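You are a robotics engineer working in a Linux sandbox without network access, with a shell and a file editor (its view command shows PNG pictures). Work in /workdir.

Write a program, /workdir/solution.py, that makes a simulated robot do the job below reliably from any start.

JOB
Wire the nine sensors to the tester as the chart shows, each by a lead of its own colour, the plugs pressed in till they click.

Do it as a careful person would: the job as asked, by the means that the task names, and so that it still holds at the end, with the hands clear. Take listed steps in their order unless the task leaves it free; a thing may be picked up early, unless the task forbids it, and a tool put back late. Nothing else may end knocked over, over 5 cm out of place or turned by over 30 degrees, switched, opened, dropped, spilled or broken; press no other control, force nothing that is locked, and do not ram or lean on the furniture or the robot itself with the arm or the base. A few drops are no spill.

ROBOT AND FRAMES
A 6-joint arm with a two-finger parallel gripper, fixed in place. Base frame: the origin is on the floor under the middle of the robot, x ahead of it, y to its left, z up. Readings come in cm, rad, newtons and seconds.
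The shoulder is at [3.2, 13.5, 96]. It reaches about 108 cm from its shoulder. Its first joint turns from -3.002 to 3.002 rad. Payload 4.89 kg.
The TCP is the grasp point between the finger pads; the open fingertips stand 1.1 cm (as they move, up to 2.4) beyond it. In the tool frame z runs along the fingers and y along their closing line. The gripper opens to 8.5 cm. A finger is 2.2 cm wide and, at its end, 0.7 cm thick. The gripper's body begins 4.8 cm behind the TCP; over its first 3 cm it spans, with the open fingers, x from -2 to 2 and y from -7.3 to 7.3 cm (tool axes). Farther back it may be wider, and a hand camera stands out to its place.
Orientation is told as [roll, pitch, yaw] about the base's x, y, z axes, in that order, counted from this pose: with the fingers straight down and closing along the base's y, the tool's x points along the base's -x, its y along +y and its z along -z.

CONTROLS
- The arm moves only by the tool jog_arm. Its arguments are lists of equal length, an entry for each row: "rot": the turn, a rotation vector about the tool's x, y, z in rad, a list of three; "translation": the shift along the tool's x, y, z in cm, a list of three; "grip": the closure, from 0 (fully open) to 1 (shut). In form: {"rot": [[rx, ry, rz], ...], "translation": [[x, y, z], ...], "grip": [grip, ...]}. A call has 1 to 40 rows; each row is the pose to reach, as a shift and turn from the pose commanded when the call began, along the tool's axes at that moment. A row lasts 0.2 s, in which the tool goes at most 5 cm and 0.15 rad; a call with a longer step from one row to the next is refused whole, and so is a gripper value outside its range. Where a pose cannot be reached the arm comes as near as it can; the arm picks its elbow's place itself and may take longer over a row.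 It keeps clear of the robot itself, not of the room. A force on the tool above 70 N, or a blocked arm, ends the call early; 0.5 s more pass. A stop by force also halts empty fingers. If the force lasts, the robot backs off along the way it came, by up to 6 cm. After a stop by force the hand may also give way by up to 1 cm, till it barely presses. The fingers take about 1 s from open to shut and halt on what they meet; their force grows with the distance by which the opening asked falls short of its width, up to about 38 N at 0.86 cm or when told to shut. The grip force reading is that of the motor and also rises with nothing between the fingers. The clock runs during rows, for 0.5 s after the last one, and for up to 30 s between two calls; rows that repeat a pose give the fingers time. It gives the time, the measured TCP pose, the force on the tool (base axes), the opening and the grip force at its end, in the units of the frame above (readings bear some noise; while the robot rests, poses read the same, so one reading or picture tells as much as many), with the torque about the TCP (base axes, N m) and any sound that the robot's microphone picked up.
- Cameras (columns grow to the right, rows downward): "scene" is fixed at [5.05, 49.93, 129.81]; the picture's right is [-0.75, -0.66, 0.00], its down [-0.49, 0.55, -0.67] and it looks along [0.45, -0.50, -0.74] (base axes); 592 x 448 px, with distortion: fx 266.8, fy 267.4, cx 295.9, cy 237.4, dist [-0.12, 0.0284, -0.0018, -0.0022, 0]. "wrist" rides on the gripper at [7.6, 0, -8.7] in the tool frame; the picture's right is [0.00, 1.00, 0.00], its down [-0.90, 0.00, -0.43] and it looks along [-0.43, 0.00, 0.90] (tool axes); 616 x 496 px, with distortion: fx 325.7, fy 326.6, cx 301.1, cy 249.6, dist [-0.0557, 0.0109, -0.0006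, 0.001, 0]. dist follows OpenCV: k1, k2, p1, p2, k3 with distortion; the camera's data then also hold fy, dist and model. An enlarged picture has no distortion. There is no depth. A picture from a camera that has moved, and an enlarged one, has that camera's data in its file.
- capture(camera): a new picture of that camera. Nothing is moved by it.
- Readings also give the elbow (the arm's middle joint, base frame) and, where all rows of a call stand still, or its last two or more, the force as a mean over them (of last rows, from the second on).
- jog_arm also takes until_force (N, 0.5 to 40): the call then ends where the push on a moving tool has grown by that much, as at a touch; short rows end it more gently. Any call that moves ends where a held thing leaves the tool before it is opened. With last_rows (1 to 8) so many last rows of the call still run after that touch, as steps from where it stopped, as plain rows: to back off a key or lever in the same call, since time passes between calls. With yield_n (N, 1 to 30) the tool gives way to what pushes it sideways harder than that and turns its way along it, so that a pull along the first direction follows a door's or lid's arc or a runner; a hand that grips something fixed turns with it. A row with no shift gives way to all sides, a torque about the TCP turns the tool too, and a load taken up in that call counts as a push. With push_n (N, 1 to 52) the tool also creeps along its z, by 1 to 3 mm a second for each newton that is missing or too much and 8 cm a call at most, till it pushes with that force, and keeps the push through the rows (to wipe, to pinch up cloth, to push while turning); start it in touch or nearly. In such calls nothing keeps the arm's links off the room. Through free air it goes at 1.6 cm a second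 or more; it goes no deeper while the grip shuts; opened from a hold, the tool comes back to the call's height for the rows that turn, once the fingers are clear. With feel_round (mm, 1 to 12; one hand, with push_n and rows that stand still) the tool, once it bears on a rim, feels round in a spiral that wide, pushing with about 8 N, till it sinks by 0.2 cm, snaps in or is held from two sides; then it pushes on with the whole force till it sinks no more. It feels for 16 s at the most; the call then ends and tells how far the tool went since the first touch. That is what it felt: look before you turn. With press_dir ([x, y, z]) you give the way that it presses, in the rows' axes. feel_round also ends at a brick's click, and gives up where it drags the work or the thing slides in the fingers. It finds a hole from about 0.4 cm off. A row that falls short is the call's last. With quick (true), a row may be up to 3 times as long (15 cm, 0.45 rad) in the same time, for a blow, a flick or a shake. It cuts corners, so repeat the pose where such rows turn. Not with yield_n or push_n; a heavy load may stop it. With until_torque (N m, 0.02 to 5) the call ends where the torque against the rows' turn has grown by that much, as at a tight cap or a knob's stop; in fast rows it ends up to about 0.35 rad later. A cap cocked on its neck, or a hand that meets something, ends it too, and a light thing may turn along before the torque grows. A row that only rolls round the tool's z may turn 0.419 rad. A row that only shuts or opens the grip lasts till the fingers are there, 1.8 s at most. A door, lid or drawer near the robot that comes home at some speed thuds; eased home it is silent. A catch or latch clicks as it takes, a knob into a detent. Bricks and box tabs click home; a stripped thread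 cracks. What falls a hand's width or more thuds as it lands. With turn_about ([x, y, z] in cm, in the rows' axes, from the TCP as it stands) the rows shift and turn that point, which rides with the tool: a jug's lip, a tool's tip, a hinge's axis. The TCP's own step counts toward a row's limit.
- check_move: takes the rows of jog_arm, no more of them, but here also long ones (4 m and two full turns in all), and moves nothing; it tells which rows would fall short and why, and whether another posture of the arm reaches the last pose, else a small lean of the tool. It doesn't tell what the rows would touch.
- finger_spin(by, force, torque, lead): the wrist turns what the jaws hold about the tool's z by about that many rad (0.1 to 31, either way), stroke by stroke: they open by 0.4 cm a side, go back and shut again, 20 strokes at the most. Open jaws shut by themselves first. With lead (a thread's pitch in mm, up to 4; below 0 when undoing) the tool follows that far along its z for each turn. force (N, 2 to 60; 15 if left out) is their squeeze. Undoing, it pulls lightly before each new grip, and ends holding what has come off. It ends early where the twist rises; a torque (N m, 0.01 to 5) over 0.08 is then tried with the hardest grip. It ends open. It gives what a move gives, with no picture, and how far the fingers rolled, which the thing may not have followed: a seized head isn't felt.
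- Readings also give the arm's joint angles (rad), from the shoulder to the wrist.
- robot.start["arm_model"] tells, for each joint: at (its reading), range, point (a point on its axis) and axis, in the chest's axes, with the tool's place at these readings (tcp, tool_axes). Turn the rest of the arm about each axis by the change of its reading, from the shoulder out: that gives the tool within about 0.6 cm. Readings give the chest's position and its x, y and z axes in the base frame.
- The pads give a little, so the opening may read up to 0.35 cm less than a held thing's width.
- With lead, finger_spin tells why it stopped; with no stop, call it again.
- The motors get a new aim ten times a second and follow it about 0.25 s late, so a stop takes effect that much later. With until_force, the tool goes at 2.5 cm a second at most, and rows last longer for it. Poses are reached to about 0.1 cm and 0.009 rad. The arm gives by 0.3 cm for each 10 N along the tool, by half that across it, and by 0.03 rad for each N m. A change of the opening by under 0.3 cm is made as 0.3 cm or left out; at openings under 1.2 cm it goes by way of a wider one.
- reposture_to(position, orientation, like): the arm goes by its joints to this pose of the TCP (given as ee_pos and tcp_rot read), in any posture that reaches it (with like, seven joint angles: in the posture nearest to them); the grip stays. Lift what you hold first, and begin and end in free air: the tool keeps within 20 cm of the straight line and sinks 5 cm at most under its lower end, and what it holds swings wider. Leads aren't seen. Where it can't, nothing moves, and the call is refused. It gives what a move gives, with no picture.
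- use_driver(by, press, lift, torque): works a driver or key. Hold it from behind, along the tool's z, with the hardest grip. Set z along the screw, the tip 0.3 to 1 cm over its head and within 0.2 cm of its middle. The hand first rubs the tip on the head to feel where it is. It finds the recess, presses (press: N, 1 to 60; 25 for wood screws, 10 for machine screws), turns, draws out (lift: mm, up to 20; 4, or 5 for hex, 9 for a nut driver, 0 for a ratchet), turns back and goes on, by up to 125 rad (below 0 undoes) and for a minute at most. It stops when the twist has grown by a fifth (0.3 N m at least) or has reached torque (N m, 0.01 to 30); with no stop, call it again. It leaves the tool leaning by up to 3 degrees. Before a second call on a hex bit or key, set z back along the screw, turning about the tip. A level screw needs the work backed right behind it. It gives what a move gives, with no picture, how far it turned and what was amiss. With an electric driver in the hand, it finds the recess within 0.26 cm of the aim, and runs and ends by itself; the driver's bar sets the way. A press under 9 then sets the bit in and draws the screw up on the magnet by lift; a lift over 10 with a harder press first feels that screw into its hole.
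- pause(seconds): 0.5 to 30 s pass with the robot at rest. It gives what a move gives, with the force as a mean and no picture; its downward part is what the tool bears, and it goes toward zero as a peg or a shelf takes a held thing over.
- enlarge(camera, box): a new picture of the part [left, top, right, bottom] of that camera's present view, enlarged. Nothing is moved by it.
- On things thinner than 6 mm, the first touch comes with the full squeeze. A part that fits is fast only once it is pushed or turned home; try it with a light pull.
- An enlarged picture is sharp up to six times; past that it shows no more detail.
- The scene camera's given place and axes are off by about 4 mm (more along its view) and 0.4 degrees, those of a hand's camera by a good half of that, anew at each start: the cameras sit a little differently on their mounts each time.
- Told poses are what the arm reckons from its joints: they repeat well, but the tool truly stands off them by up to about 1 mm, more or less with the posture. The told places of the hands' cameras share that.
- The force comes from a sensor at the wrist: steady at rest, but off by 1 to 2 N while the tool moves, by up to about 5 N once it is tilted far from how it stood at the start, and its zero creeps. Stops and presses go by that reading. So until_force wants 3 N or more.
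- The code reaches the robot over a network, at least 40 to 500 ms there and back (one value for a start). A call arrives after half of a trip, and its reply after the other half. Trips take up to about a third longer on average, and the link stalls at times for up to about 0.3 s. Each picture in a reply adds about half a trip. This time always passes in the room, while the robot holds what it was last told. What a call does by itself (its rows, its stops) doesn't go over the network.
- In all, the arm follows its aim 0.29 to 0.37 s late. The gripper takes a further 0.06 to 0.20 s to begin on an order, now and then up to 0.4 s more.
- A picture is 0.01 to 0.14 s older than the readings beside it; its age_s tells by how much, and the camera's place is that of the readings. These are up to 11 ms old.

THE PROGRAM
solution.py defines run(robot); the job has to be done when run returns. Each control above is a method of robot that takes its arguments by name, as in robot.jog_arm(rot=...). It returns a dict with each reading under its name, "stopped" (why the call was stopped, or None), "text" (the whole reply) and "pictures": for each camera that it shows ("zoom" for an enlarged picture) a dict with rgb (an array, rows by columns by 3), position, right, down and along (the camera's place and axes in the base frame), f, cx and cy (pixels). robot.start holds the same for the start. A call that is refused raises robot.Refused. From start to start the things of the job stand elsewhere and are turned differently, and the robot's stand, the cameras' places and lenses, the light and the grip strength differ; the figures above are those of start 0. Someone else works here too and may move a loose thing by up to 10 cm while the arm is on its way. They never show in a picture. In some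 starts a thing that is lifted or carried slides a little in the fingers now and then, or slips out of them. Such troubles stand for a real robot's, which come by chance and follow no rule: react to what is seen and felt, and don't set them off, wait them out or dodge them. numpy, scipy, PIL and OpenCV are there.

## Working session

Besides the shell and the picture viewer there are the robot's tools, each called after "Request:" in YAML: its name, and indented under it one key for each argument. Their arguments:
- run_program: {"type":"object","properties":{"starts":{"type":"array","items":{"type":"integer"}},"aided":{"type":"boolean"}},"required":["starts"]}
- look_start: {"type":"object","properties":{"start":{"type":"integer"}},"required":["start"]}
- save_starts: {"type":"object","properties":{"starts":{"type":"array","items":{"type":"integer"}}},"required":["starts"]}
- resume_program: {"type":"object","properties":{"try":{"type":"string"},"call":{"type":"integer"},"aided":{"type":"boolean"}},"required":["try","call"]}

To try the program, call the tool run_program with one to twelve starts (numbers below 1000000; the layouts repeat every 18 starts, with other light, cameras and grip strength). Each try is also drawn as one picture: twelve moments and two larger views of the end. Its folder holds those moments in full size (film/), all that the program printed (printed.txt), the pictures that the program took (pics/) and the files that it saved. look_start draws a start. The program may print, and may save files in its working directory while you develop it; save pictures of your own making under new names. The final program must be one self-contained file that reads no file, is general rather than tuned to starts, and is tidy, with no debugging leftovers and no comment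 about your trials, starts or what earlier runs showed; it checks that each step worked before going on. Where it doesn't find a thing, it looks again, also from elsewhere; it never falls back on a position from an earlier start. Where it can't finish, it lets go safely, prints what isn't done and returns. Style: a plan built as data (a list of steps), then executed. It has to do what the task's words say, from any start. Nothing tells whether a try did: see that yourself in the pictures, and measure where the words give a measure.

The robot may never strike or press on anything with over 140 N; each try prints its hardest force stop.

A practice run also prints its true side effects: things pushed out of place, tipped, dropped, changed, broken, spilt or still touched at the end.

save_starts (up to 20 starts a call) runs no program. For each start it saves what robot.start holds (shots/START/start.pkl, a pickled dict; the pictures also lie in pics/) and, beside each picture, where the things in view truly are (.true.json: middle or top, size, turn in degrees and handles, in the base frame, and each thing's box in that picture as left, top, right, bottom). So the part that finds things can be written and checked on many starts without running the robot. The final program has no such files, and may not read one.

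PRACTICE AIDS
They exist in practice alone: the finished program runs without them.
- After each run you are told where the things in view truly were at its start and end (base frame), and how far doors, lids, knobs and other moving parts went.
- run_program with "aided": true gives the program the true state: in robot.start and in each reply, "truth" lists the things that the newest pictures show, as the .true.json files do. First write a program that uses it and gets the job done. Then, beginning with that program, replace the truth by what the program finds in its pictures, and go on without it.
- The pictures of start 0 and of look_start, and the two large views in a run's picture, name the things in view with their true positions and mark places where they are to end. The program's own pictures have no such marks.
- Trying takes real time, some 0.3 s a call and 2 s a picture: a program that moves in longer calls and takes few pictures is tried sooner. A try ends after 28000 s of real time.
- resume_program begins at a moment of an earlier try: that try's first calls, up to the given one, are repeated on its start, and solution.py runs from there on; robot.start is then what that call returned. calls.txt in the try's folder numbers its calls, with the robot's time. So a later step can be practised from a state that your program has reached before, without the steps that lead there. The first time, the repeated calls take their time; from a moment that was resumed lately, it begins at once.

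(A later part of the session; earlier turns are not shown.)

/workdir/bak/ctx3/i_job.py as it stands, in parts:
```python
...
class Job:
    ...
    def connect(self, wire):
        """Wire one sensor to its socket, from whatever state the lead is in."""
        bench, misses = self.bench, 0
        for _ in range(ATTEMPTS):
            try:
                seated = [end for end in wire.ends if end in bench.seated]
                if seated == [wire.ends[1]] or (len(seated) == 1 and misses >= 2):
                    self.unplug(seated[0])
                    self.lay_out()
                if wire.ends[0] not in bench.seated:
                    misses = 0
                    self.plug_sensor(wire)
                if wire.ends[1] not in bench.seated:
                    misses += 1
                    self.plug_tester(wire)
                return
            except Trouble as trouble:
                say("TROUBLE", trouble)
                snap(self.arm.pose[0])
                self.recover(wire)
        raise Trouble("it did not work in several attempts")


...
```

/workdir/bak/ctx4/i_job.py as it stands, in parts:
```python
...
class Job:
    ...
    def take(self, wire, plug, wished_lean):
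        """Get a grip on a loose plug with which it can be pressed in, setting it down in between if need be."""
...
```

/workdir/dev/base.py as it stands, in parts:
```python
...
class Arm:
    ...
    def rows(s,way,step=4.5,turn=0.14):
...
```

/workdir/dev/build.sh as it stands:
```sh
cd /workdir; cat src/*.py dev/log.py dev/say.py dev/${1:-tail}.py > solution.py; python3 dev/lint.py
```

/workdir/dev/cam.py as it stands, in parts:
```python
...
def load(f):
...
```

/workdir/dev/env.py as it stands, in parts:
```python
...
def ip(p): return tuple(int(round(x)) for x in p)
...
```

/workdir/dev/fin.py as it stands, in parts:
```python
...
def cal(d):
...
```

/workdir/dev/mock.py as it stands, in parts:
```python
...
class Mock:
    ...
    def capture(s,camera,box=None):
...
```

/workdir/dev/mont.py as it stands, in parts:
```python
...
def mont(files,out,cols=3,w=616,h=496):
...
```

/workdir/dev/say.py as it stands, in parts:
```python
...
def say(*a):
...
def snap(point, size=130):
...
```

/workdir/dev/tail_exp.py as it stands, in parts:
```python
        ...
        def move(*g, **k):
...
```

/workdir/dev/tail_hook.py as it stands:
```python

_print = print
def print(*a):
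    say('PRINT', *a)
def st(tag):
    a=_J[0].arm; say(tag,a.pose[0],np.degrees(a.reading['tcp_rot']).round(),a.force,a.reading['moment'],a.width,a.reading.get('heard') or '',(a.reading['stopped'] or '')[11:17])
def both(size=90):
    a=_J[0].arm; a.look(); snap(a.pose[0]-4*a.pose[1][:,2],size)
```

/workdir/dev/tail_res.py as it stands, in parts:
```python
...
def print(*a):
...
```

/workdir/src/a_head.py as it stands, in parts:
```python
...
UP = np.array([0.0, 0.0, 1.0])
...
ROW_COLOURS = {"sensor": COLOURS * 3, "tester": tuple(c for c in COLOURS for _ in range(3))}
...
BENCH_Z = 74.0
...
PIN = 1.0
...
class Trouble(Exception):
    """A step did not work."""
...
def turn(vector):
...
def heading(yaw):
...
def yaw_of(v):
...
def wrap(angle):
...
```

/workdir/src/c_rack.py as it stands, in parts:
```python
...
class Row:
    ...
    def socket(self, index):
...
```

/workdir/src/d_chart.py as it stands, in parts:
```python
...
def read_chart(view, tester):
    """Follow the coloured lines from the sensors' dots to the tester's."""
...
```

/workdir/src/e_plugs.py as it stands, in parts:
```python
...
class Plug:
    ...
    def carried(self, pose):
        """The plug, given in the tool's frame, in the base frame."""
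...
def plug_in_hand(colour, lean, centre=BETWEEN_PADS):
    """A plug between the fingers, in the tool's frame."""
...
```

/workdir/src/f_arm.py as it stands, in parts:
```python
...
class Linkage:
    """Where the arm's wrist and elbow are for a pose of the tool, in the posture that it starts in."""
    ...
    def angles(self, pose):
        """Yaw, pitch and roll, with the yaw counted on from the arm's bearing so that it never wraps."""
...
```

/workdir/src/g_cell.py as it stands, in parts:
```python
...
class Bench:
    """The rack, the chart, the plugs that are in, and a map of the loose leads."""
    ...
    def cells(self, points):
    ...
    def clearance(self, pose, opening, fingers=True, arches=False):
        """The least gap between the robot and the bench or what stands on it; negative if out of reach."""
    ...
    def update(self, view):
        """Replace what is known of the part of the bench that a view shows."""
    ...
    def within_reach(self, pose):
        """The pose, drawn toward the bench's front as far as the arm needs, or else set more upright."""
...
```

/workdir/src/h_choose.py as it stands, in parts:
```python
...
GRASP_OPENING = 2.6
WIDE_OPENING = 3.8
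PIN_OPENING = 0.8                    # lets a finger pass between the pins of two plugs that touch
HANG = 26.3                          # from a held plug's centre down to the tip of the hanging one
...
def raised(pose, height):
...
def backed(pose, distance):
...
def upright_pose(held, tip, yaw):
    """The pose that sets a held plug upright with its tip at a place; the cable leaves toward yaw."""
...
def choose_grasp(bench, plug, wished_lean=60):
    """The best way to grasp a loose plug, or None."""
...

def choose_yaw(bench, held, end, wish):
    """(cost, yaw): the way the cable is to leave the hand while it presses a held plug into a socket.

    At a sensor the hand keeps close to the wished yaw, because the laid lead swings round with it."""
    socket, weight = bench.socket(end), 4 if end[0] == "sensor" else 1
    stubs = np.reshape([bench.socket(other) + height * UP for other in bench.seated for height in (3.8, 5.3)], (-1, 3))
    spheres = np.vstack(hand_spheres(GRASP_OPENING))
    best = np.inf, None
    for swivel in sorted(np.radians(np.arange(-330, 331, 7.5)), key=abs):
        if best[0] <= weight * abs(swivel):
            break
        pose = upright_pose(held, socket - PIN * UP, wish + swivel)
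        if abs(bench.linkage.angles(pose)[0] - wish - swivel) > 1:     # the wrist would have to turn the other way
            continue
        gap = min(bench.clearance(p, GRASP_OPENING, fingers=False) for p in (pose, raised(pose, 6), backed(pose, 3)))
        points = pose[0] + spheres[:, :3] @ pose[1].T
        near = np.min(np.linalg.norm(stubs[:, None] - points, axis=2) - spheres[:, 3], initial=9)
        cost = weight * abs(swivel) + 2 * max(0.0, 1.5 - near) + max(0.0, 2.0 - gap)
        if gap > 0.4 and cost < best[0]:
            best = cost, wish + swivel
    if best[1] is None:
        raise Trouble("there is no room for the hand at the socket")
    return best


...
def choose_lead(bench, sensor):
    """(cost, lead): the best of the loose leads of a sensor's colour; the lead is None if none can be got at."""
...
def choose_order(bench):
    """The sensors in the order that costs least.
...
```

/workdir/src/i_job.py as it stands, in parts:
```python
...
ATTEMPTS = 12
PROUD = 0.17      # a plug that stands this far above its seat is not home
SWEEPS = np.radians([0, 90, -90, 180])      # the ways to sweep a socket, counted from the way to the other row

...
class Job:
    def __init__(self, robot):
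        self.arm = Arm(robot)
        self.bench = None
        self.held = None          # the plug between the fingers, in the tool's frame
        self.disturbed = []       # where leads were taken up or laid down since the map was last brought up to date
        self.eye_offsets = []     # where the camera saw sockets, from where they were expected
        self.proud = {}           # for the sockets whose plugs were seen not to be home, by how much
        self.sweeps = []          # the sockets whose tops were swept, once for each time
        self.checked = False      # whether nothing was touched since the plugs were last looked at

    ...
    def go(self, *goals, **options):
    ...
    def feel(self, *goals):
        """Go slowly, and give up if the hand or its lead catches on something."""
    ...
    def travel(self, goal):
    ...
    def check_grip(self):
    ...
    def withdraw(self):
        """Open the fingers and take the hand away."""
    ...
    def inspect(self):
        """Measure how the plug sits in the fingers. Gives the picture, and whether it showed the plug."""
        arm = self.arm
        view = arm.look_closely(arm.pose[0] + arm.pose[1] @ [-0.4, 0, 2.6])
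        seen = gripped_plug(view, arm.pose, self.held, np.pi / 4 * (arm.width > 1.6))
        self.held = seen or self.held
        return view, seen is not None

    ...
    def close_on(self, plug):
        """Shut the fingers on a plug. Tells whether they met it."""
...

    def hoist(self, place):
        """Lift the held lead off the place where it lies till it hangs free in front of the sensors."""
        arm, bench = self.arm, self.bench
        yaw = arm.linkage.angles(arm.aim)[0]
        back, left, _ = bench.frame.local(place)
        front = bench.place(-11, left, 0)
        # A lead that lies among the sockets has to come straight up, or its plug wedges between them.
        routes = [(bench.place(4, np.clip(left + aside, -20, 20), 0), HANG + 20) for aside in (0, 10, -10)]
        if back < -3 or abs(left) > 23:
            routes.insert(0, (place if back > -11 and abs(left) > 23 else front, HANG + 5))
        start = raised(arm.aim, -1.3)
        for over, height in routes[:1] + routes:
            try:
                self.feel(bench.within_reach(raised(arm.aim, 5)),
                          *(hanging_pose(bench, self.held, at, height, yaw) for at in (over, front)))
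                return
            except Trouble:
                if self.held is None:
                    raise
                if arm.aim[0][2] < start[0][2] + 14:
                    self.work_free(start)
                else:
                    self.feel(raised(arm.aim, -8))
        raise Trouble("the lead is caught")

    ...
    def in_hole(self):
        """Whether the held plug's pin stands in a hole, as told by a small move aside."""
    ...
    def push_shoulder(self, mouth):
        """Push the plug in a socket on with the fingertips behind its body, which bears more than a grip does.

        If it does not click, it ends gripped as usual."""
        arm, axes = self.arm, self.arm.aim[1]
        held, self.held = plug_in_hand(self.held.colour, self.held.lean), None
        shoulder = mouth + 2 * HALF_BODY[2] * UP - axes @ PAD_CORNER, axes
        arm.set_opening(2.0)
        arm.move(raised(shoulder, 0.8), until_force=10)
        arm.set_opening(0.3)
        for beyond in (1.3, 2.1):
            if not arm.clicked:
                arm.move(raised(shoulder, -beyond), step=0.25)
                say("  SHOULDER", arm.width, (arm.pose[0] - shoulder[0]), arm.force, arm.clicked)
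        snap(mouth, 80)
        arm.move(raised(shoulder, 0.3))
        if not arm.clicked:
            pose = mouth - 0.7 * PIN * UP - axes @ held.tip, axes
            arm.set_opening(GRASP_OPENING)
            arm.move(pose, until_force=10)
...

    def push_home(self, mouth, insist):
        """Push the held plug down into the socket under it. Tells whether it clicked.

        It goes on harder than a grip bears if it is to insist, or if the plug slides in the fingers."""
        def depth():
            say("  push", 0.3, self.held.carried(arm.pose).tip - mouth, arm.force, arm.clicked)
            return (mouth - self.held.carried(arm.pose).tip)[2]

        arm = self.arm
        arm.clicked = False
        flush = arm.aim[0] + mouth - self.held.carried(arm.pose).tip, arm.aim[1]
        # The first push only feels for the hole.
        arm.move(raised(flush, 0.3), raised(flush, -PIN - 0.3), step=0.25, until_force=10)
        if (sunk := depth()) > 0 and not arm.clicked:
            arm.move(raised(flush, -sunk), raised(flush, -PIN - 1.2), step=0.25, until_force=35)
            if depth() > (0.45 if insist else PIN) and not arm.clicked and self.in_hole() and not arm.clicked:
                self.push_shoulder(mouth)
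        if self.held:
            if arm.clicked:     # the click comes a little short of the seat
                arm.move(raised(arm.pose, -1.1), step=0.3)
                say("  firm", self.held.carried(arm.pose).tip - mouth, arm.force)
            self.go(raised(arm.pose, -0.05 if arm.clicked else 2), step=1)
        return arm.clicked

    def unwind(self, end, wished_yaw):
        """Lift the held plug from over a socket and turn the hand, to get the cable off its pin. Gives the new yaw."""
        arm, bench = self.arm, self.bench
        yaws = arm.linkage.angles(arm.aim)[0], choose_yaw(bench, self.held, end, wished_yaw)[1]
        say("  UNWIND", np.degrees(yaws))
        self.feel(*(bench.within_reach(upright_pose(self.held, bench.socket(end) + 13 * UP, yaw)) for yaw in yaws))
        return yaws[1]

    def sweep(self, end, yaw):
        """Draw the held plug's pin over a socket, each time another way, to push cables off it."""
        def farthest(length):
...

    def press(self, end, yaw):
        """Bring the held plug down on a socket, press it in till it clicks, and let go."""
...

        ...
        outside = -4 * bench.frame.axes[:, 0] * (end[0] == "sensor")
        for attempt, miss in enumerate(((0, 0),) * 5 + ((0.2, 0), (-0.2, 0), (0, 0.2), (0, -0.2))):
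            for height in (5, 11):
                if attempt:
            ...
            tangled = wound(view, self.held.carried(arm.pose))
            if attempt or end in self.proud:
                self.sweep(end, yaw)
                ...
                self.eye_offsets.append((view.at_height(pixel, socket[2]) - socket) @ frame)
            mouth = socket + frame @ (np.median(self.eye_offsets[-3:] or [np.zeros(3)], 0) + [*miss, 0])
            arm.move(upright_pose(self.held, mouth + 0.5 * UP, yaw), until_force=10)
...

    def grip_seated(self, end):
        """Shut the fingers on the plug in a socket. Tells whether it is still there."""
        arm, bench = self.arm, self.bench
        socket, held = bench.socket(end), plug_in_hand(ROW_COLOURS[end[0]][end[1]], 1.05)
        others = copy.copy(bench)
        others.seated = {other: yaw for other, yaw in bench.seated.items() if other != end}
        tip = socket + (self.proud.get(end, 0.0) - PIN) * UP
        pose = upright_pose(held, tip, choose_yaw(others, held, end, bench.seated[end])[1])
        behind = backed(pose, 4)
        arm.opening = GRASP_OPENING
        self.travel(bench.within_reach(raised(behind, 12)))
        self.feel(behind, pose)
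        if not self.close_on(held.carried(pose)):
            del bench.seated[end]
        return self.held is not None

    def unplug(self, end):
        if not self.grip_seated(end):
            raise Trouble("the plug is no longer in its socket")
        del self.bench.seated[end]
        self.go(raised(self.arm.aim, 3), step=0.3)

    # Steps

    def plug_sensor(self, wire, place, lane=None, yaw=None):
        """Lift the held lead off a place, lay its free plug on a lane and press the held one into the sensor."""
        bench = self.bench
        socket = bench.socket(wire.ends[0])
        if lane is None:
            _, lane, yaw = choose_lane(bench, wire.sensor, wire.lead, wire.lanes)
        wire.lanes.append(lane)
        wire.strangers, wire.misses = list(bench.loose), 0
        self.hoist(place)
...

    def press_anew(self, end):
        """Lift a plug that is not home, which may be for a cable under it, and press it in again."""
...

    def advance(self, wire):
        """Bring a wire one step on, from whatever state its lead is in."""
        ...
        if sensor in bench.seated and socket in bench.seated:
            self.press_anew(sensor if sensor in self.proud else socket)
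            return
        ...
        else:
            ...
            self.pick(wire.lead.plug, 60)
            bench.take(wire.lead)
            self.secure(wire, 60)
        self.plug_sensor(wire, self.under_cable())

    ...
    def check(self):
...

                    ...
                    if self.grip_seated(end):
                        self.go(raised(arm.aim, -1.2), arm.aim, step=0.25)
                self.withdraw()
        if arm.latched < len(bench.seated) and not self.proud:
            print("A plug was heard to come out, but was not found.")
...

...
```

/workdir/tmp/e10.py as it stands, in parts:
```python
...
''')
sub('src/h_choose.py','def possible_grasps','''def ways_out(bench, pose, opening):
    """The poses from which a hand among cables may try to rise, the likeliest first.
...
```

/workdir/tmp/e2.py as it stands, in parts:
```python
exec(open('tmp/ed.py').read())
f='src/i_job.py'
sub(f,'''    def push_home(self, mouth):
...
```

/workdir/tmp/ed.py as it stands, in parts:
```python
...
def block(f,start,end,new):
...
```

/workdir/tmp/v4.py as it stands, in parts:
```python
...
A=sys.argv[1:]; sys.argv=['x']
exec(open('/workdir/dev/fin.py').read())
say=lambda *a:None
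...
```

```bash
cd /workdir && cat > tmp/body14.py <<'E'
def tr(job,end):
    a=job.arm; o=a.robot.capture(camera='wrist'); s=job.bench.socket(end)
    say('TRUTH',[np.array(x['centre'])-s for x in o['truth'] if 'plug' in x['name'] and np.linalg.norm(np.array(x['centre'])-s-1.4*UP)<3], 'believed', job.held and job.held.carried(a.pose).centre-s)
def body(job):
    arm,bench=job.arm,job.bench
    job.held=plug_in_hand('red',1.0); job.inspect(); end=('sensor',6); socket=bench.socket(end)
    yaw=arm.linkage.angles(arm.aim)[0]; frame=turn(yaw*UP)
    for off in ([0.3,0.04],[-0.1,0.04],[0.1,0.2],[0.1,-0.15],[0.25,0.15]):
        job.inspect()
        mouth=socket+frame@[*off,0]; say('OFF',off)
        arm.move(upright_pose(job.held, mouth + 0.5 * UP, yaw), until_force=10)
        if job.push_home(mouth,False):
            say("  DEPTH", job.held and (socket - job.held.carried(arm.pose).tip)[2], arm.force); tr(job,end)
            job.go(raised(arm.aim,2.2),step=0.3)
E
python3 dev/mkhook.py tmp/body14.py
```

```text
(no output)
```

Request:
resume_program:
  try: "060_start223"
  call: 140
  aided: true

```text
start 223: the program ran to its end; ended at 433 s after 36 calls; force stops 0; side effects: pt lead0 a is still touched; picture: runs/066_start223/film.png
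truly, at the start (base frame, cm): red lead middle [58.6, 30.0, 74.3]; red plug middle [58.7, 20.6, 74.7], turned -78.0 degrees; red plug middle [62.6, 21.5, 74.7], turned -42.0 degrees; yellow lead middle [69.7, 37.4, 74.3]; yellow plug middle [66.9, 28.4, 74.7], turned -97.0 degrees; yellow plug middle [70.9, 28.0, 74.7], turned -60.0 degrees; blue lead middle [57.1, -21.3, 74.3]; blue plug middle [59.2, -12.1, 74.7], turned -23.0 degrees; blue plug middle [62.8, -13.7, 74.7], turned 9.0 degrees; red lead middle [82.9, 42.7, 74.3]; red plug middle [77.6, 34.6, 74.7], turned 64.0 degrees; red plug middle [81.8, 33.6, 74.7], turned -137.0 degrees; yellow lead middle [63.6, -6.1, 74.3]; yellow plug middle [63.8, 3.4, 74.7], turned -81.0 degrees; yellow plug middle [67.5, 1.8, 74.7], turned -69.0 degrees; blue lead middle [81.6, -35.1, 74.7]
truly, at the end (base frame, cm): red lead middle [69.0, 3.3, 83.4]; red plug middle [75.5, -3.9, 84.4], turned -90.0 degrees; red plug middle [64.0, 14.9, 75.2], turned 118.0 degrees; yellow lead middle [81.1, 10.5, 83.8]; yellow plug middle [75.5, 16.0, 82.0], turned -105.0 degrees; yellow plug middle [86.0, 8.0, 82.4], turned 173.0 degrees; blue lead middle [57.1, -21.3, 74.3]; blue plug middle [59.2, -12.1, 74.7], turned -74.0 degrees; blue plug middle [62.8, -13.7, 74.7], turned -52.0 degrees; red plug middle [77.6, 34.6, 74.7], turned 64.0 degrees; yellow lead middle [80.8, -1.3, 82.4]; yellow plug middle [86.0, 4.0, 82.4], turned -19.0 degrees; yellow plug middle [75.5, -8.1, 82.0], turned 75.0 degrees; blue lead middle [81.6, -35.1, 74.7]; blue plug middle [78.3, -26.2, 74.9], turned -80.0 degrees; blue plug middle [81.6, -25.8, 74.7], turned -78.0 degrees
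```

```bash
cd /workdir && cut -c1-220 $(ls -d runs/* | tail -1)/say.txt; python3 tmp/fq.py 4 420 223:138,140,869,872
```

```text
   2   372     5   held (array([-0.66,  0.02,  2.51]), 59.3) 0.91 0.78
   3   372    11   held (array([-0.66,  0.02,  2.51]), 59.3) 0.93 0.91
   3   372    11 OFF [0.3, 0.04]
   5   380    20   push 0.3 [ 0.04 -0.05 -0.25] [-0.2  0.4  1.3] False
   6   382    25   push 0.3 [-0.01 -0.14 -1.04] [-0.6  0.9 25.7] True
   7   383    28   firm [ 0.01 -0.13 -1.03] [-3.1  2.7 26.6]
   8   385    30   DEPTH 1.02 [0.9 0.  3.5]
   9   385    31 TRUTH [array([-0.04, -0.04,  1.36])] believed [-0.07  0.12  1.38]
  11   388    38   held (array([-0.66,  0.02,  2.51]), 59.3) 0.93 0.92
  11   388    38 OFF [-0.1, 0.04]
  13   393    46   push 0.3 [ 0.05 -0.12 -0.03] [-0.9  0.4  2.4] False
  14   396    51   push 0.3 [ 0.1  -0.09 -0.09] [-1.3  0.1  3.3] False
  16   397    56   held (array([-0.66,  0.02,  2.51]), 59.3) 0.93 0.91
  16   397    56 OFF [0.1, 0.2]
  18   403    63   push 0.3 [ 0.18  0.04 -0.65] [ 3.3  0.4 -0.2] False
  19   406    68   push 0.3 [ 0.19  0.04 -1.04] [ 0.7  5.1 22.6] True
  20   407    70   firm [ 0.19  0.04 -1.04] [-1.   3.6 23.2]
  21   408    73   DEPTH 1.04 [3.2 0.6 0.5]
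  22   408    74 TRUTH [array([-0.04,  0.06,  1.36])] believed [-0.03  0.14  1.36]
  24   411    82   held (array([-0.66,  0.02,  2.51]), 59.3) 0.93 0.91
  24   411    82 OFF [0.1, -0.15]
  26   418    88   push 0.3 [ 0.01 -0.01 -0.16] [-1.5 -0.1  0.8] False
  27   420    92   push 0.3 [ 0.07 -0.02 -0.18] [-3.9 -0.7  3. ] False
  29   422    94   held (array([-0.65,  0.03,  2.46]), 60.4) 0.97 0.97
  29   422    94 OFF [0.25, 0.15]
  31   426    99   push 0.3 [ 0.08 -0.13 -0.49] [ 1.5 -2.  -3.9] False
  32   428   104   push 0.3 [ 0.08 -0.11 -1.02] [-0.9 -1.  17.6] True
  33   429   106   firm [ 0.08 -0.11 -1.03] [-2.3  0.7 18.5]
  34   430   108   DEPTH 1.02 [ 1.8 -1.5 -4.5]
  35   430   109 TRUTH [array([-0.04,  0.06,  1.36])] believed [-0.06  0.15  1.38]
```

View /workdir/tmp/m.png

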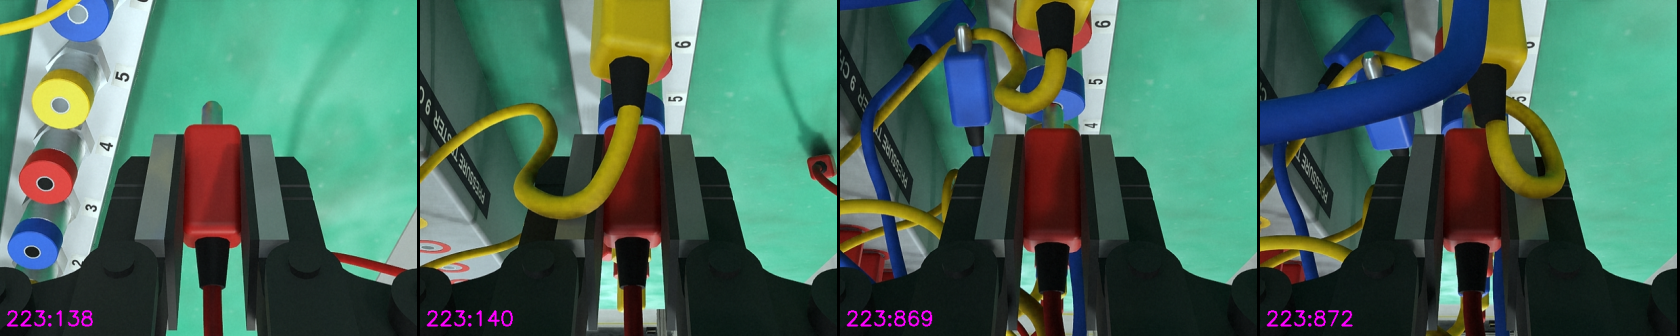

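```bash
cd /workdir && python3 - <<'E'
import re,glob
num=lambda s:[float(x) for x in re.findall(r'-?\d+\.?\d*(?:e-?\d+)?',s)]
for d in sorted(glob.glob('keep/048_*')+glob.glob('keep/033_*')):
    L=open(d+'/say.txt').read().splitlines()
    for i,l in enumerate(L):
        if 'firm' in l:
            f=num(l.split('firm')[1]); 
            if 'push' in L[i-1]:
                p=num(L[i-1].split('push')[1])[1:]
                if abs(p[2]-f[2])>0.08 or f[2]<-1.1 or f[2]>-0.9: print(d[-12:],l.split()[0],'push',p[2],p[5],'firm',f[2],f[5], [x.split('held')[1][:50] for x in L[i-5:i] if 'held' in x][-1:])
E
```

```text
033_start119 62 push -0.84 -6.0 firm -0.94 12.9 [' (array([-0.1 , -0.02,  2.39]), 49.0) 0.94 0.96']
/033_start32 193 push -0.94 6.9 firm -1.07 22.0 [' (array([-0.58,  0.02,  2.48]), 59.3) 0.98 0.98']
/033_start38 352 push -0.9 8.9 firm -1.0 20.8 [' (array([-0.67, -0.03,  2.66]), 58.6) 0.91 0.77']
/033_start43 387 push -0.89 7.9 firm -1.02 18.8 [' (array([-0.34,  0.04,  2.49]), 54.9) 1.0 1.0']
/033_start45 113 push -1.07 19.5 firm -1.12 19.1 [' (array([-0.13,  0.05,  2.39]), 55.5) 0.94 0.95']
/033_start45 139 push -1.17 21.1 firm -1.17 23.9 [' (array([-0.73,  0.04,  2.63]), 59.0) 0.98 1.0']
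/033_start45 351 push -1.16 24.1 firm -1.17 24.8 [' (array([-0.63,  0.06,  2.53]), 58.7) 0.93 0.94']
/033_start45 378 push -1.15 21.9 firm -1.15 23.4 [' (array([0.  , 0.04, 2.32]), 56.2) 0.93 0.83']
/033_start45 404 push -1.15 20.3 firm -1.16 20.0 [' (array([-0.55,  0.06,  2.59]), 58.8) 0.93 0.85']
/033_start45 521 push -0.9 -4.4 firm -1.03 14.1 [' (array([-0.42,  0.06,  2.65]), 51.1) 0.96 0.95']
/033_start70 332 push -1.14 27.1 firm -1.14 26.8 [' (array([-0.5 ,  0.03,  2.47]), 59.2) 0.98 0.98']
/048_start54 274 push -0.84 7.6 firm -0.97 20.4 [' (array([-0.38,  0.05,  2.48]), 51.2) 0.99 0.99']
/048_start54 338 push -0.88 -5.0 firm -1.01 14.1 [' (array([-0.28,  0.04,  2.5 ]), 51.2) 0.96 0.96']
/048_start55 114 push -1.26 17.9 firm -1.35 19.3 [' (array([-0.04, -0.07,  2.9 ]), 45.5) 0.89 0.73']
/048_start57 461 push -0.91 -1.8 firm -1.07 19.1 [' (array([-0.3 ,  0.05,  2.9 ]), 43.8) 0.98 0.97']
/048_start59 87 push -0.93 9.8 firm -1.03 27.5 [' (array([-0.55,  0.  ,  2.49]), 57.0) 0.99 0.96']
/048_start63 423 push -1.1 20.6 firm -1.11 22.4 [' (array([-0.14,  0.04,  2.64]), 47.1) 0.9 0.75']
/048_start65 514 push -0.95 8.7 firm -1.09 18.6 [' (array([-0.22,  0.03,  2.22]), 85.1) 1.0 1.0']
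/048_start66 35 push -0.94 7.1 firm -1.03 24.5 [' (array([-0.57,  0.03,  2.44]), 59.0) 0.98 0.99']
/048_start66 472 push -1.24 21.6 firm -1.24 22.9 [' (array([-0.65,  0.05,  2.62]), 59.0) 0.93 0.89']
/048_start69 167 push -1.19 18.0 firm -1.2 21.6 [' None 0.85 0.62']
```

```bash
cd /workdir && grep -H "SHOULDER" keep/*/say.txt runs/06[2-4]*/say.txt | cut -c5-140 | awk '{$2="";$3="";$4="";print}' | head -70
```

```text
/029_start119/say.txt:    SHOULDER 0.64 [0.12 0.09 0.35] [-1.7 3.1 31.4] True
/033_start118/say.txt:    SHOULDER 0.55 [0.19 0.11 0.43] [ 2.2 2.1 34.2] False
/033_start118/say.txt:    SHOULDER 0.59 [0.23 0.22 0.28] [-0.3 2. 47.1] False
/033_start43/say.txt:    SHOULDER 0.36 [ 0.09 -0.14 0.41] [-2.2 1.9 36.8] False
/033_start43/say.txt:    SHOULDER 0.36 [ 0.09 -0.15 0.39] [-5. 4.7 54.9] False
/033_start43/say.txt:    SHOULDER 0.32 [0.02 0.21 0.23] [-5.9 6. 30.3] False
/033_start43/say.txt:    SHOULDER 0.32 [0.01 0.2 0.22] [-9.6 8.2 46.6] False
/048_start59/say.txt:    SHOULDER 0.56 [-0.05 0.25 0.21] [-6.7 0.7 33.3] True
/048_start63/say.txt:    SHOULDER 0.63 [ 0.09 -0.07 0.34] [-5.1 -3. 31.9] False
/048_start63/say.txt:    SHOULDER 0.63 [ 0.11 -0.04 0.33] [-8.1 -4.1 47.1] False
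/048_start63/say.txt:    SHOULDER 0.6 [ 0.07 -0. 0.29] [-1.6 2.2 27.6] False
/048_start63/say.txt:    SHOULDER 0.6 [ 0.07 -0.06 0.24] [-1. 2. 40.5] True
/048_start63/say.txt:    SHOULDER 0.33 [ 0.14 -0.08 0.33] [0.7 1.5 0.9] False
/048_start63/say.txt:    SHOULDER 0.33 [ 0.25 -0.1 0.11] [ 4.2 0.6 34.1] True
/048_start63/say.txt:    SHOULDER 0.6 [ 0.08 -0.01 0.29] [-0.5 3.1 27.6] False
/048_start63/say.txt:    SHOULDER 0.57 [ 0.14 -0.03 0.12] [-1.9 2.5 37.1] True
/048_start65/say.txt:    SHOULDER 0.55 [ 0.11 -0.05 0.63] [-2.9 2.8 38.5] True
/063_start201/say.txt:    SHOULDER 0.64 [-0.02 0.02 0.47] [ 0. 3.1 36.1] True
```

```bash
cd /workdir && grep -h -B3 -A3 "STOP" runs/06[2-4]*/say.txt | cut -c1-200 | head -20; python3 - <<'E'
from tmp.ed import *
f='src/i_job.py'
block(f,'        for beyond in (1.3, 2.1):','        snap(mouth, 80)','''        for beyond in (1.3, 2.1):
            arm.move(raised(shoulder, -beyond), step=0.25)
            say("  SHOULDER", arm.width, (arm.pose[0] - shoulder[0]), arm.force, arm.clicked)
            if arm.clicked:
                break
''')
block(f,'    def push_home(','    def unwind(','''    def push_home(self, mouth, insist):
        """Push the held plug down into the socket under it, and lift it again unless it clicks. Gives its depth.

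        It goes on harder than a grip bears if it is to insist, or if the plug slides in the fingers."""
        def depth():
            say("  push", 0.3, self.held.carried(arm.pose).tip - mouth, arm.force, arm.clicked)
            return (mouth - self.held.carried(arm.pose).tip)[2]

        arm = self.arm
        arm.clicked = False
        flush = arm.aim[0] + mouth - self.held.carried(arm.pose).tip, arm.aim[1]
        # The first push only feels for the hole.
        arm.move(raised(flush, 0.3), raised(flush, -PIN - 0.3), step=0.25, until_force=10)
        if (sunk := depth()) > 0 and not arm.clicked:
            arm.move(raised(flush, -sunk), raised(flush, -PIN - 1.2), step=0.25, until_force=35)
            sunk = depth()
        if arm.clicked:     # the click comes a little short of the seat
            arm.move(raised(arm.pose, -1.1), step=0.3)
            self.go(raised(arm.pose, -0.05), step=1)
            if (sunk := depth()) > PIN + 0.13:
                self.push_shoulder(mouth)
        elif sunk > (ENTERED if insist else PIN) and self.in_hole():
            self.push_shoulder(mouth)
        if not arm.clicked:
            self.pull_out(2)
        return sunk

    def pull_out(self, height):
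        goal = raised(self.arm.pose, height)
        if not self.arm.move(goal, step=0.3):     # the jerk of coming free may end the call
            self.go(goal, step=0.3)
        self.check_grip()

''')
sub(f,'''        for attempt, miss in enumerate(((0, 0),) * 5 + ((0.2, 0), (-0.2, 0), (0, 0.2), (0, -0.2))):
''','''        misses = 0
        for attempt in range(9):
''')
block(f,'            mouth = socket + frame @ (np.median','    def grip_seated(','''            offset = np.median(self.eye_offsets[-3:] or [np.zeros(3)], 0) + SEARCH[misses % len(SEARCH)]
            mouth, insist = socket + frame @ offset, self.sweeps.count(end) >= len(SWEEPS)
            arm.move(upright_pose(self.held, mouth + 0.5 * UP, yaw), until_force=10)
            depth = self.push_home(mouth, insist)
            say("  DEPTH", depth, arm.clicked, offset)
            if not arm.clicked:
                misses += depth < ENTERED
            elif depth < PIN - PROUD and not insist:
                self.pull_out(2)
            else:
                bench.seated[end] = yaw
                self.withdraw()
                return
            snap(socket)
        raise Trouble("the plug did not click")

''')
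block(f,'    def grip_seated(','    # Steps','''    def grip_seated(self, end):
        """Shut the fingers on the plug in a socket. Tells whether it is still there."""
        arm, bench = self.arm, self.bench
        socket, held = bench.socket(end), plug_in_hand(ROW_COLOURS[end[0]][end[1]], 1.05)
        others = copy.copy(bench)
        others.seated = {other: yaw for other, yaw in bench.seated.items() if other != end}
        tip = socket + (self.proud.pop(end, 0.0) - PIN) * UP
        pose = upright_pose(held, tip, choose_yaw(others, held, end, bench.seated[end], square=True)[1])
        behind = backed(pose, 4)
        arm.opening = GRASP_OPENING
        self.travel(bench.within_reach(raised(behind, 12)))
        arm.move(behind, pose, until_force=9)
        if np.linalg.norm(arm.pose[0] - pose[0]) > 0.7:
            say("  STOP", arm.force, arm.pose[0] - pose[0])
            bench.seated[end] = bench.frame.yaw + wrap(bench.seated[end] - bench.frame.yaw + np.pi / 2)
            raise Trouble("the plug cannot be got at from this side")
        if not self.close_on(held.carried(pose)):
            del bench.seated[end]
        return self.held is not None

    def push_on(self):
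        """Push the gripped plug deeper into its socket, and let go."""
        self.go(raised(self.arm.aim, -1.4), self.arm.aim, step=0.25)
        self.withdraw()

    def unplug(self, end):
        if not (self.held or self.grip_seated(end)):
            raise Trouble("the plug is no longer in its socket")
        del self.bench.seated[end]
        self.pull_out(3)

''')
block(f,'    def press_anew(','    def advance(','''    def mend(self, end):
        """Push on a plug that is not home. If that was tried, a cable may be under it, and it is pressed in anew."""
        pushed = end in self.pushed
        self.pushed ^= {end}
        if not self.grip_seated(end):
            raise Trouble("the plug is no longer in its socket")
        say("MEND", end, pushed, self.arm.width)
        if pushed and self.arm.width < SQUARE_GRIP:
            self.unplug(end)
            self.press(end, self.arm.linkage.angles(self.arm.aim)[0], sweep=True)
        else:
            self.push_on()

''')
sub(f,'self.press_anew(','self.mend(')
sub(f,'    def press(self, end, yaw):','    def press(self, end, yaw, sweep=False):')
sub(f,'if attempt or end in self.proud:','if attempt or sweep:')
sub(f,'''                        self.go(raised(arm.aim, -1.2), arm.aim, step=0.25)
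                self.withdraw()
''','''                        self.push_on()
                self.withdraw()
''')
sub(f,'''        """Push the gripped plug deeper into its socket, and let go."""
        self.go(raised(self.arm.aim, -1.4), self.arm.aim, step=0.25)
        self.withdraw()
''','''        self.go(raised(self.arm.aim, -1.4), self.arm.aim, step=0.25)
''')
sub(f,'''        else:
            self.push_on()

''','''        else:
            self.push_on()
            self.withdraw()

''')
sub(f,'(arm.width > 1.6)','(arm.width > SQUARE_GRIP)')
sub(f,'''PROUD = 0.17      # a plug that stands this far above its seat is not home
''','''SQUARE_GRIP = 1.6     # fingers that stay wider open hold a plug by its edges, or a cable with it
ENTERED = 0.45        # a pin that is this deep has found the hole
PROUD = 0.17          # a plug that stands this far above its seat is not home
SEARCH = 0.2 * np.array([[0, 0, 0], [0, 0, 0], [1, 0, 0], [-1, 0, 0], [0, 1, 0], [0, -1, 0]])     # for a hole
''')
sub(f,'''        self.sweeps = [] ''','''        self.pushed = set()       # those of them whose plugs were only pushed on the last time
        self.sweeps = [] ''')
g='src/h_choose.py'
sub(g,'def choose_yaw(bench, held, end, wish):','def choose_yaw(bench, held, end, wish, square=False):')
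sub(g,'''because the laid lead swings round with it."""''','''because the laid lead swings round with it.
    With square, it prefers quarter turns from that yaw, which meet the faces of a plug that is already in."""''')
sub(g,'''max(0.0, 2.0 - gap)
''','''max(0.0, 2.0 - gap)
        cost += 10 * square * np.sin(2 * swivel) ** 2
''')
E
grep -n "proud" src/*.py
```

```text
src/i_job.py:47:        self.proud = {}           # for the sockets whose plugs were seen not to be home, by how much
src/i_job.py:518:        tip = socket + (self.proud.pop(end, 0.0) - PIN) * UP
src/i_job.py:609:            self.mend(sensor if sensor in self.proud else socket)
src/i_job.py:633:        return all(end in self.bench.seated and end not in self.proud for end in wire.ends)
src/i_job.py:671:        self.proud, self.checked = {end: rise for end, rise in rises.items() if PROUD < rise < np.inf}, True
src/i_job.py:679:        if arm.latched < len(bench.seated) and not self.proud:
```

```bash
cd /workdir && python3 - <<'E'
from tmp.ed import *
f='src/i_job.py'
sub(f,'''        self.proud, self.checked = {end: rise for end, rise in rises.items() if PROUD < rise < np.inf}, True
''','''        self.proud = {end: rise for end, rise in rises.items() if PROUD < rise < np.inf}
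        self.checked = not self.proud
''')
sub(f,'''    def hoist(self, place):''','''    def draw_out(self, lead):
        """Pull the held lead along the bench from under any others, which would ride on it if it were lifted."""
        arm, bench = self.arm, self.bench
        room = bench.room(bench.paint)
        say("  UNDER", room[bench.cells(lead.cable[:20])].min())
        if lead.plug.centre[2] > BENCH_Z + 2 or room[bench.cells(lead.cable[:20])].min() > 1.5:
            return
        options = []
        for swivel, length in itertools.product((0, 0.6, -0.6, 1.2, -1.2, 1.6, -1.6), (8, 13)):
            shifts = np.outer(np.linspace(0, length, 8), heading(yaw_of(lead.plug.way) + swivel))
            poses = [(arm.aim[0] + shift, arm.aim[1]) for shift in shifts[1:]]
            if min(bench.clearance(pose, arm.width) for pose in poses) > 0.6:
                free = min(room[bench.cells(lead.plug.centre + shifts[-1])], 4)
                options += [(3 * abs(swivel) - length - free, poses[-1])] * bool(free)
        if options:
            say("  DRAW", min(options, key=lambda option: option[0])[1][0] - arm.aim[0], lead.plug.way)
            self.feel(min(options, key=lambda option: option[0])[1])

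    def hoist(self, place):''')
sub(f,'''            bench.take(wire.lead)
            self.secure''','''            bench.take(wire.lead)
            self.draw_out(wire.lead)
            self.secure''')
E
sh dev/build.sh; time python3 dev/mock.py 5 0.05 1 | tail -3; cat dev/mock.py | head -70
```

```text
[408] 6-J c1: P60 <414>UNDER 3.6 -1.3 * <425>CLEAR -0.03 [ 0. -2. 1.] [-45. -30. 0.] <426>CLEAR -0.06 [ 0. -2. 1.] [-45. -30. 0.] * <427>CLEAR -0.06 [ 0. -2. 1.] [-45. -30. 0.] S(w0.3 z-1.3 F-11)* <433>DEPTH 3.35 True [0. 0. 0.] y-90/-125 M<442>(20 -0 t-20) P45/c2 y116 X<450> !<450>is_in_the_way. M<463>(20 -0 t-20) P45/c2 y116 -1.3 * * S(w0.3 z-1.3 F2)* <487>DEPTH 3.35 True [0. 0. 0.]
[496] 1-B c1: P60 <502>UNDER 6.45 -1.3 * * S(w0.3 z-1.3 F-0)* <521>DEPTH 3.35 True [0. 0. 0.] y-75/-117 M<530>(20 -0 t-20) P50 y-6/3 -1.3 -2.2 H9 S(w0.3 z-1.3 F6)* <555>DEPTH 2.2 True [0. 0. 0.]
[562] 4-A c-1: P60 <568>UNDER 2.55 -1.3 * <579>CLEAR -0.28 [-0. 2. 1.] [135. -30. -0.] <580>CLEAR -0.32 [-0. 2. 1.] [135. -30. -0.] * <581>CLEAR -0.32 [-0. 2. 1.] [135. -30. -0.] S(w0.3 z-1.3 F7)* <587>DEPTH 3.35 True [0. 0. 0.] y90/129 M<596>(20 0 t-20) P50 y-116 -1.3 * * S(w0.3 z-1.3 F4)* <620>DEPTH 3.35 True [0. 0. 0.] <647>RISES s4:0.30 <650>MEND ('sensor', 3) False 1.3 <678>RISES <680>PRINT All nine sensors are wired.  end ['680', '0', '16']
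"""kinematic smoke test: python3 dev/mock.py layout [failure rate] [seed]"""
import os,sys
exec(open('/workdir/dev/env.py').read())
K=int(sys.argv[1]); P=float(sys.argv[2]) if len(sys.argv)>2 else 0; rng=np.random.default_rng(int(sys.argv[3]) if len(sys.argv)>3 else 0)
D=f'/workdir/runs/012_start{K}'
say=lambda *a: None
exec(open('/workdir/solution.py').read())
os.makedirs(f'/workdir/tmp/mock{K}',exist_ok=True); os.chdir(f'/workdir/tmp/mock{K}'); open('say.txt','w')
B=load_bench(D); L0=list(B.loose); paint0=B.paint.copy(); PIC=pic(f'/workdir/shots/{K}/pics/000_wrist.png')
class Mock:
    class Refused(Exception): pass
    def __init__(s):
        s.start=log(D)[0][3]; s.start['pictures']={'wrist':PIC,'scene':pic(f'/workdir/shots/{K}/pics/000_scene.png')}; s.pose=pose_of(s.start)
    def jog_arm(s,rot,translation,grip,until_force=None,**k):
        p,R=s.pose; assert len(rot)<=40
        poses=[(p+R@t,R@turn(r)) for r,t in zip(rot,translation)]
        for a,b in zip([s.pose]+poses,poses): assert np.linalg.norm(a[0]-b[0])<=5 and np.linalg.norm(turn_between(a[1],b[1]))<=0.15
        c=[B.clearance(q,2.6,fingers=False) for q in poses]
        if min(c)<0.3: q=poses[np.argmin(c)]; say('CLEAR',min(c),B.frame.local(q[0]).round(),np.degrees(B.linkage.angles(q)).round())
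        s.pose=poses[-1]
        stop='x' if until_force and rng.random()<P/4 else None
        return dict(ee_pos=s.pose[0],tcp_rot=Rotation.from_matrix(s.pose[1]@TOOL_DOWN).as_euler('xyz'),ft_force=rng.normal(size=3)*8,width=(1.3 if rng.random()>P/8 else 0) if grip[-1]==1 else 8.5*(1-grip[-1]),heard='snap' if (until_force==35 or 0.9<grip[-1]<1) and rng.random()>P else None,stopped=stop,text='',clock=0)
    def capture(s,camera,box=None):
        p,R=s.pose; q=dict(PIC,position=p+R@CAMERA,right=R@[0,1,0],down=R@[-.9,0,-.43],along=R@[-.43,0,.9])
        return dict(pictures={'wrist':q,'zoom':q})
    enlarge=capture
def survey(s): s.bench=B
Job.survey=survey
Bench.update=lambda s,v: P and (setattr(s,'loose',list(L0)))
if len(sys.argv)>2: choose_order=lambda b:[4,2,7,8,1,6,5,0,3]
plug_up_close=lambda v,p: p if rng.random()>P else None
gripped_plug=lambda v,pose,g,r: g if rng.random()>P else None
def plugs_in_space(views,colour,heights,dips,allowed):
    w=sys._getframe(2).f_locals['wire']
    if not w.lanes or rng.random()<P: return []
    a=B.socket(w.ends[0])
    if len(heights)>9: return [level_plug(colour,a-4*B.frame.axes[:,0],unit([-.3,0,-1]))]
    return [level_plug(colour,[*(a+20.5*w.lane)[:2],74.7],turn(-0.35*np.sign(w.lane@B.frame.axes[:,1])*UP)@w.lane)]
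_j,_s=joined,stands
joined=lambda *a:(_j(*a),rng.random()>P)[1]
stands=lambda *a:(_s(*a),rng.random()>P*5)[1]
rise_of=lambda v,s: rng.choice([0,0.3,np.inf],p=[1-P,P/2,P/2])
run(Mock())
os.system(f'python3 /workdir/dev/brief.py /workdir/tmp/mock{K}')
real	0m17.146s
user	0m16.678s
sys	0m0.507s
```

```bash
cd /workdir && cat dev/env.py | head -60; cat dev/brief.py
```

```text
import pickle,time,glob,json,sys,os
exec(''.join(open(f).read() for f in sorted(glob.glob('/workdir/src/*.py'))))
np.set_printoptions(precision=2,suppress=True,linewidth=200)
sys.path.insert(0,'/workdir/dev')
from mont import mont
def pic(f):
    p=json.load(open(f[:-4]+'.json')); p['rgb']=cv2.imread(f)[...,::-1].copy(); return p
def log(d):
    out=[]; f=open(d+'/log.pkl','rb')
    while True:
        try: out.append(pickle.load(f))
        except Exception: return out
def wrists(d,mount=np.zeros(6)):
    P=[pic(f) for f in sorted(glob.glob(d+'/pics/*_wrist.png'))]
    b=white_balance(P[0]['rgb']); return [View(p,mount,b) for p in P[1:]]
def bgr(v): return np.ascontiguousarray(np.clip(v.rgb,0,255).astype(np.uint8)[...,::-1])
def ip(p): return tuple(int(round(x)) for x in p)
def drawplug(im,v,p,col=(255,255,255),k=1):
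    C=np.array(list(itertools.product((-1,1),repeat=3)))*HALF_BODY
    q=v.pixel(p.centre+C@p.axes.T)*k+(k-1)/2
    for i in range(8):
        for b in (1,2,4):
            if not i&b: cv2.line(im,ip(q[i]),ip(q[i|b]),col,1,cv2.LINE_AA)
    cv2.line(im,ip(v.pixel(p.centre)*k),ip(v.pixel(p.tip)*k),(255,0,255),1)
say=print
def offline_bench(k):
    V=wrists(f'/workdir/runs/006_start{k}')
    rows,mount=adjust(V,find_rows(V[0]))
    st=pickle.load(open(f'/workdir/shots/{k}/start.pkl','rb'))
    b=Bench(Linkage(st),rows,read_chart(V[4],rows['tester']))
    for v in V[:1]+V[5:]: b.update(v)
    return b,V
def run_pics(d):
    """call number -> picture file"""
    files=sorted(glob.glob(d+'/pics/*.png'),key=lambda f:int(os.path.basename(f).split('_')[0]))[2:]
    ns=[n for n,name,k,o,t in log(d) if name in('capture','enlarge')]
    return dict(zip(ns,files))
def run_cal(d):
    f=d+'/cal.pkl'
    f='/workdir/tmp/cal_'+os.path.basename(d)+'.pkl'
    if not os.path.exists(f):
        P=[pic(x) for x in list(run_pics(d).values())[:7]]; b=white_balance(pic(d+'/pics/000_wrist.png')['rgb'])
        V=[View(p,np.zeros(6),b) for p in P]
        rows,mount=adjust(V,find_rows(V[0])); pickle.dump(({k:(r.middle,r.yaw) for k,r in rows.items()},mount,b),open(f,'wb'))
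    rows,mount,b=pickle.load(open(f,'rb')); return {k:Row(*r) for k,r in rows.items()},mount,b
def pose_of(o):
    r,p,y=o['tcp_rot']; return np.array(o['ee_pos'],float),tool_axes(y,p,r)
def inhand_set(dirs):
    out=[]
    for d in dirs:
        F=run_pics(d); rows,mount,b=run_cal(d)
        for n,name,k,o,t in log(d):
            if 'ee_pos' in o: pose=pose_of(o); w=o['width']; pitch=o['tcp_rot'][1]
            if name=='enlarge' and k['camera']=='wrist' and 1.2<w<1.6:
                c=pose[0]+pose[1]@[-0.5,0,2.3]
                T=[x for x in o['truth'] if 'plug' in x['name'] and np.linalg.norm(x['centre']-c)<1.5]
                if T: out.append(dict(f=F[n],view=View(pic(F[n]),mount,b),pose=pose,colour=T[0]['name'].split()[0],centre=(T[0]['centre']-pose[0])@pose[1],tilt=T[0]['tilt'],pitch=np.degrees(pitch)))
    return out
def draw_map(b):
    im=np.array([[40,40,40],[0,0,255],[0,255,255],[255,80,0]],np.uint8)[b.paint]; im[(b.top>0)&(b.paint==0)]=(60,110,60)
import sys,re
flat=1
for d in sys.argv[1:]:
    out='== '+d
    for l in open(d+'/say.txt'):
        w=l.split()
        if len(w)<4 or not w[0].isdigit():
            if 'Error' in l or 'line' in l: out+='\n!! '+l.strip()
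            continue
        t=w[3]; last=w[:3]
        if t=='WIRE': out+=f"\n[{w[0]}] {w[4]} c{float(w[6]):.0f}{'C'*(w[7]=='True')}:"
        elif t=='flat': flat=float(w[4])
        elif t=='close': close=float(w[4])
        elif t=='pick': out+=f" P{float(w[4]):.0f}"+(f"/c{float(w[5]):.0f}" if float(w[5])>1.5 else '')
        elif t=='MATE':
            v=[float(w[i]) for i in (5,7,9,11,13)]; out+=' M<%d>(%.0f %.0f t%.0f'%(int(w[0]),*v[:3])+(' d%.0f r%.0f'%tuple(v[3:]) if max(map(abs,v[3:]))>12 else '')+')'
        elif t=='held':
            v=re.findall(r'-?\d+\.\d*',l.split('held')[1]); h=(f'{float(v[3]):.0f}' if len(v)>3 else '-')
            m=re.search(r' h(-?\d+)( y\S+)?$',out)
            if not(m and h!='-' and abs(int(m.group(1))-int(h))<3): out+=' h'+h
        elif t=='yaw': out+=' y%.0f'%float(w[4])+('/%.0f'%float(w[6]) if w[5]=='lane' or float(w[6])>1 else '')
        elif t=='push':
            z=float(re.findall(r'\[([-\d\.e ]+)\]',l)[0].split()[2])
            if '] True' in l: out+='*' if w[4]!='0.3' else ' *'
            else: out+=(' ' if w[4]=='0.3' else '>')+('%.1f'%z).replace('0.','.')
        elif t=='HOLE': out+=' H%.0f'%float(w[4])
        elif t=='PULL': out+=' pull%.0f'%float(w[4])
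        elif t=='SHOULDER':
            a=[x.split() for x in re.findall(r'\[([-\d\.e ]+)\]',l)]; out+=' S(w%.1f z%.1f F%.0f)'%(float(w[4]),float(a[0][2]),float(a[1][2]))+'*'*('True' in l)
        elif t=='STOP': out+=f' X<{w[0]}>'
        elif t=='UNJOINED': out+=' U'
        elif t=='REGRIP': out+=' RG'
        elif t=='RETREAT': out+=' R'
        elif t=='TROUBLE' or 'Another attempt' in l: out+=f" !<{w[0]}>{'_'.join(w[-4:])}"
        elif t=='fits' and w[4]=='[]': out+=' m-'
        elif t=='DOUBT': out+=' D'+w[4]
        elif t.isupper(): out+=f' <{w[0]}>'+' '.join(w[3:])
    print(out+f'  end {last}')
```

```bash
cd /workdir && python3 - <<'E'
from tmp.ed import *
f='src/i_job.py'
block(f,'    def draw_out(','    def hoist(','')
sub(f,'''            self.draw_out(wire.lead)
''','''            if goal := choose_pull(bench, wire.lead, self.arm.aim):
                say("  DRAW", goal[0] - self.arm.aim[0], wire.lead.plug.way)
                self.feel(goal)
''')
sub('src/h_choose.py','def choose_yaw(','''def choose_pull(bench, lead, pose):
    """The pose to which a held lead is drawn from under others, which would ride on it if it were lifted, or None."""
    room, options = bench.room(bench.paint), []
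    if lead.plug.centre[2] > BENCH_Z + 2 or room[bench.cells(lead.cable[:20])].min() > 1.2:
        return None
    for swivel, length in itertools.product((0, 0.6, -0.6, 1.2, -1.2, 1.6, -1.6), (8, 13)):
        shifts = np.outer(np.linspace(1, length, 8), heading(yaw_of(lead.plug.way) + swivel))
        free = min(room[bench.cells(lead.plug.centre + shifts[-1])], 4)
        if free > 0 and all(bench.clearance((pose[0] + shift, pose[1]), SQUARE_GRIP) > 0.6 for shift in shifts):
            options.append((3 * abs(swivel) - length - free, (pose[0] + shifts[-1], pose[1])))
    return min(options, key=lambda option: option[0], default=(0, None))[1]


def choose_yaw(''')
sub(f,'SQUARE_GRIP = 1.6     # fingers that stay wider open hold a plug by its edges, or a cable with it\n','')
sub('src/h_choose.py','PIN_OPENING = 0.8  ','SQUARE_GRIP = 1.6                    # fingers that stay wider open hold a plug by its edges, or a cable with it\nPIN_OPENING = 0.8  ')
sub('dev/brief.py',"        elif t=='HOLE'","        elif t=='DEPTH': out+='' if w[5]=='True' and 0.9<float(w[4])<1.13 else ' D%.2f'%float(w[4])\n        elif t=='HOLE'")
E
cat > tmp/v6.py <<'E'
import sys
A=sys.argv[1:]; sys.argv=['x']
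exec(open('/workdir/dev/fin.py').read())
say=lambda *a:None
def one(s):
    d=glob.glob(f'runs/0[56][05]_start{s}')[0]; rows,mount,b,V=cal(d)
    B=Bench(Linkage(pickle.load(open(f'shots/{s%18}/start.pkl','rb'))),rows,read_chart(V[3],rows['tester']))
    for v in V[:1]+V[4:]: B.update(v)
    im=np.array([[40,40,40],[0,0,255],[0,255,255],[255,80,0]],np.uint8)[B.paint]; im[(B.top>0)&(B.paint==0)]=(60,110,60)
    out=f'{s} L{s%18}:'
    for n,k in enumerate(choose_order(B)):
        c,lead=choose_lead(B,k)
        if lead is None: out+=' none'; continue
        g=choose_grasp(B,lead.plug); B.take(lead); p=g.pose(lead.plug,2); goal=choose_pull(B,lead,p)
        u=B.room(B.paint)[B.cells(lead.cable[:20])].min(); out+=f' {k+1}:{u:.1f}'+'*'*bool(goal)
        a=ip(B.cells(lead.plug.centre)[::-1]); cv2.putText(im,str(n+1),a,0,.9,(255,255,255),2)
        if goal: cv2.arrowedLine(im,a,ip(B.cells(lead.plug.centre+goal[0]-p[0])[::-1]),(255,0,255),2)
        B.seated[('sensor',k)]=0;B.seated[('tester',B.chart.wiring[k])]=0
    cv2.putText(im,f'L{s%18}',(400,330),0,1.5,(255,255,255),2)
    return out,im[20:440,70:810]
from multiprocessing import Pool
with Pool(2) as p: R=p.map(one,range(206,224))
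for o,_ in R: print(o)
mont([i for o,i in R if '*' in o],'/workdir/tmp/m.png',3,620,352)
E
time python3 tmp/v6.py
```

```text
multiprocessing.pool.RemoteTraceback: 
"""
Traceback (most recent call last):
  File "/workdir/tmp/v6.py", line 7, in one
    B=Bench(Linkage(pickle.load(open(f'shots/{s%18}/start.pkl','rb'))),rows,read_chart(V[3],rows['tester']))
                                                                                       ~^^^
IndexError: list index out of range
"""

The above exception was the direct cause of the following exception:

Traceback (most recent call last):
  File "/workdir/tmp/v6.py", line 22, in <module>
    with Pool(2) as p: R=p.map(one,range(206,224))
                         ~~~~~^^^^^^^^^^^^^^^^^^^^
IndexError: list index out of range

real	4m18.852s
user	7m22.563s
sys	0m3.662s
```

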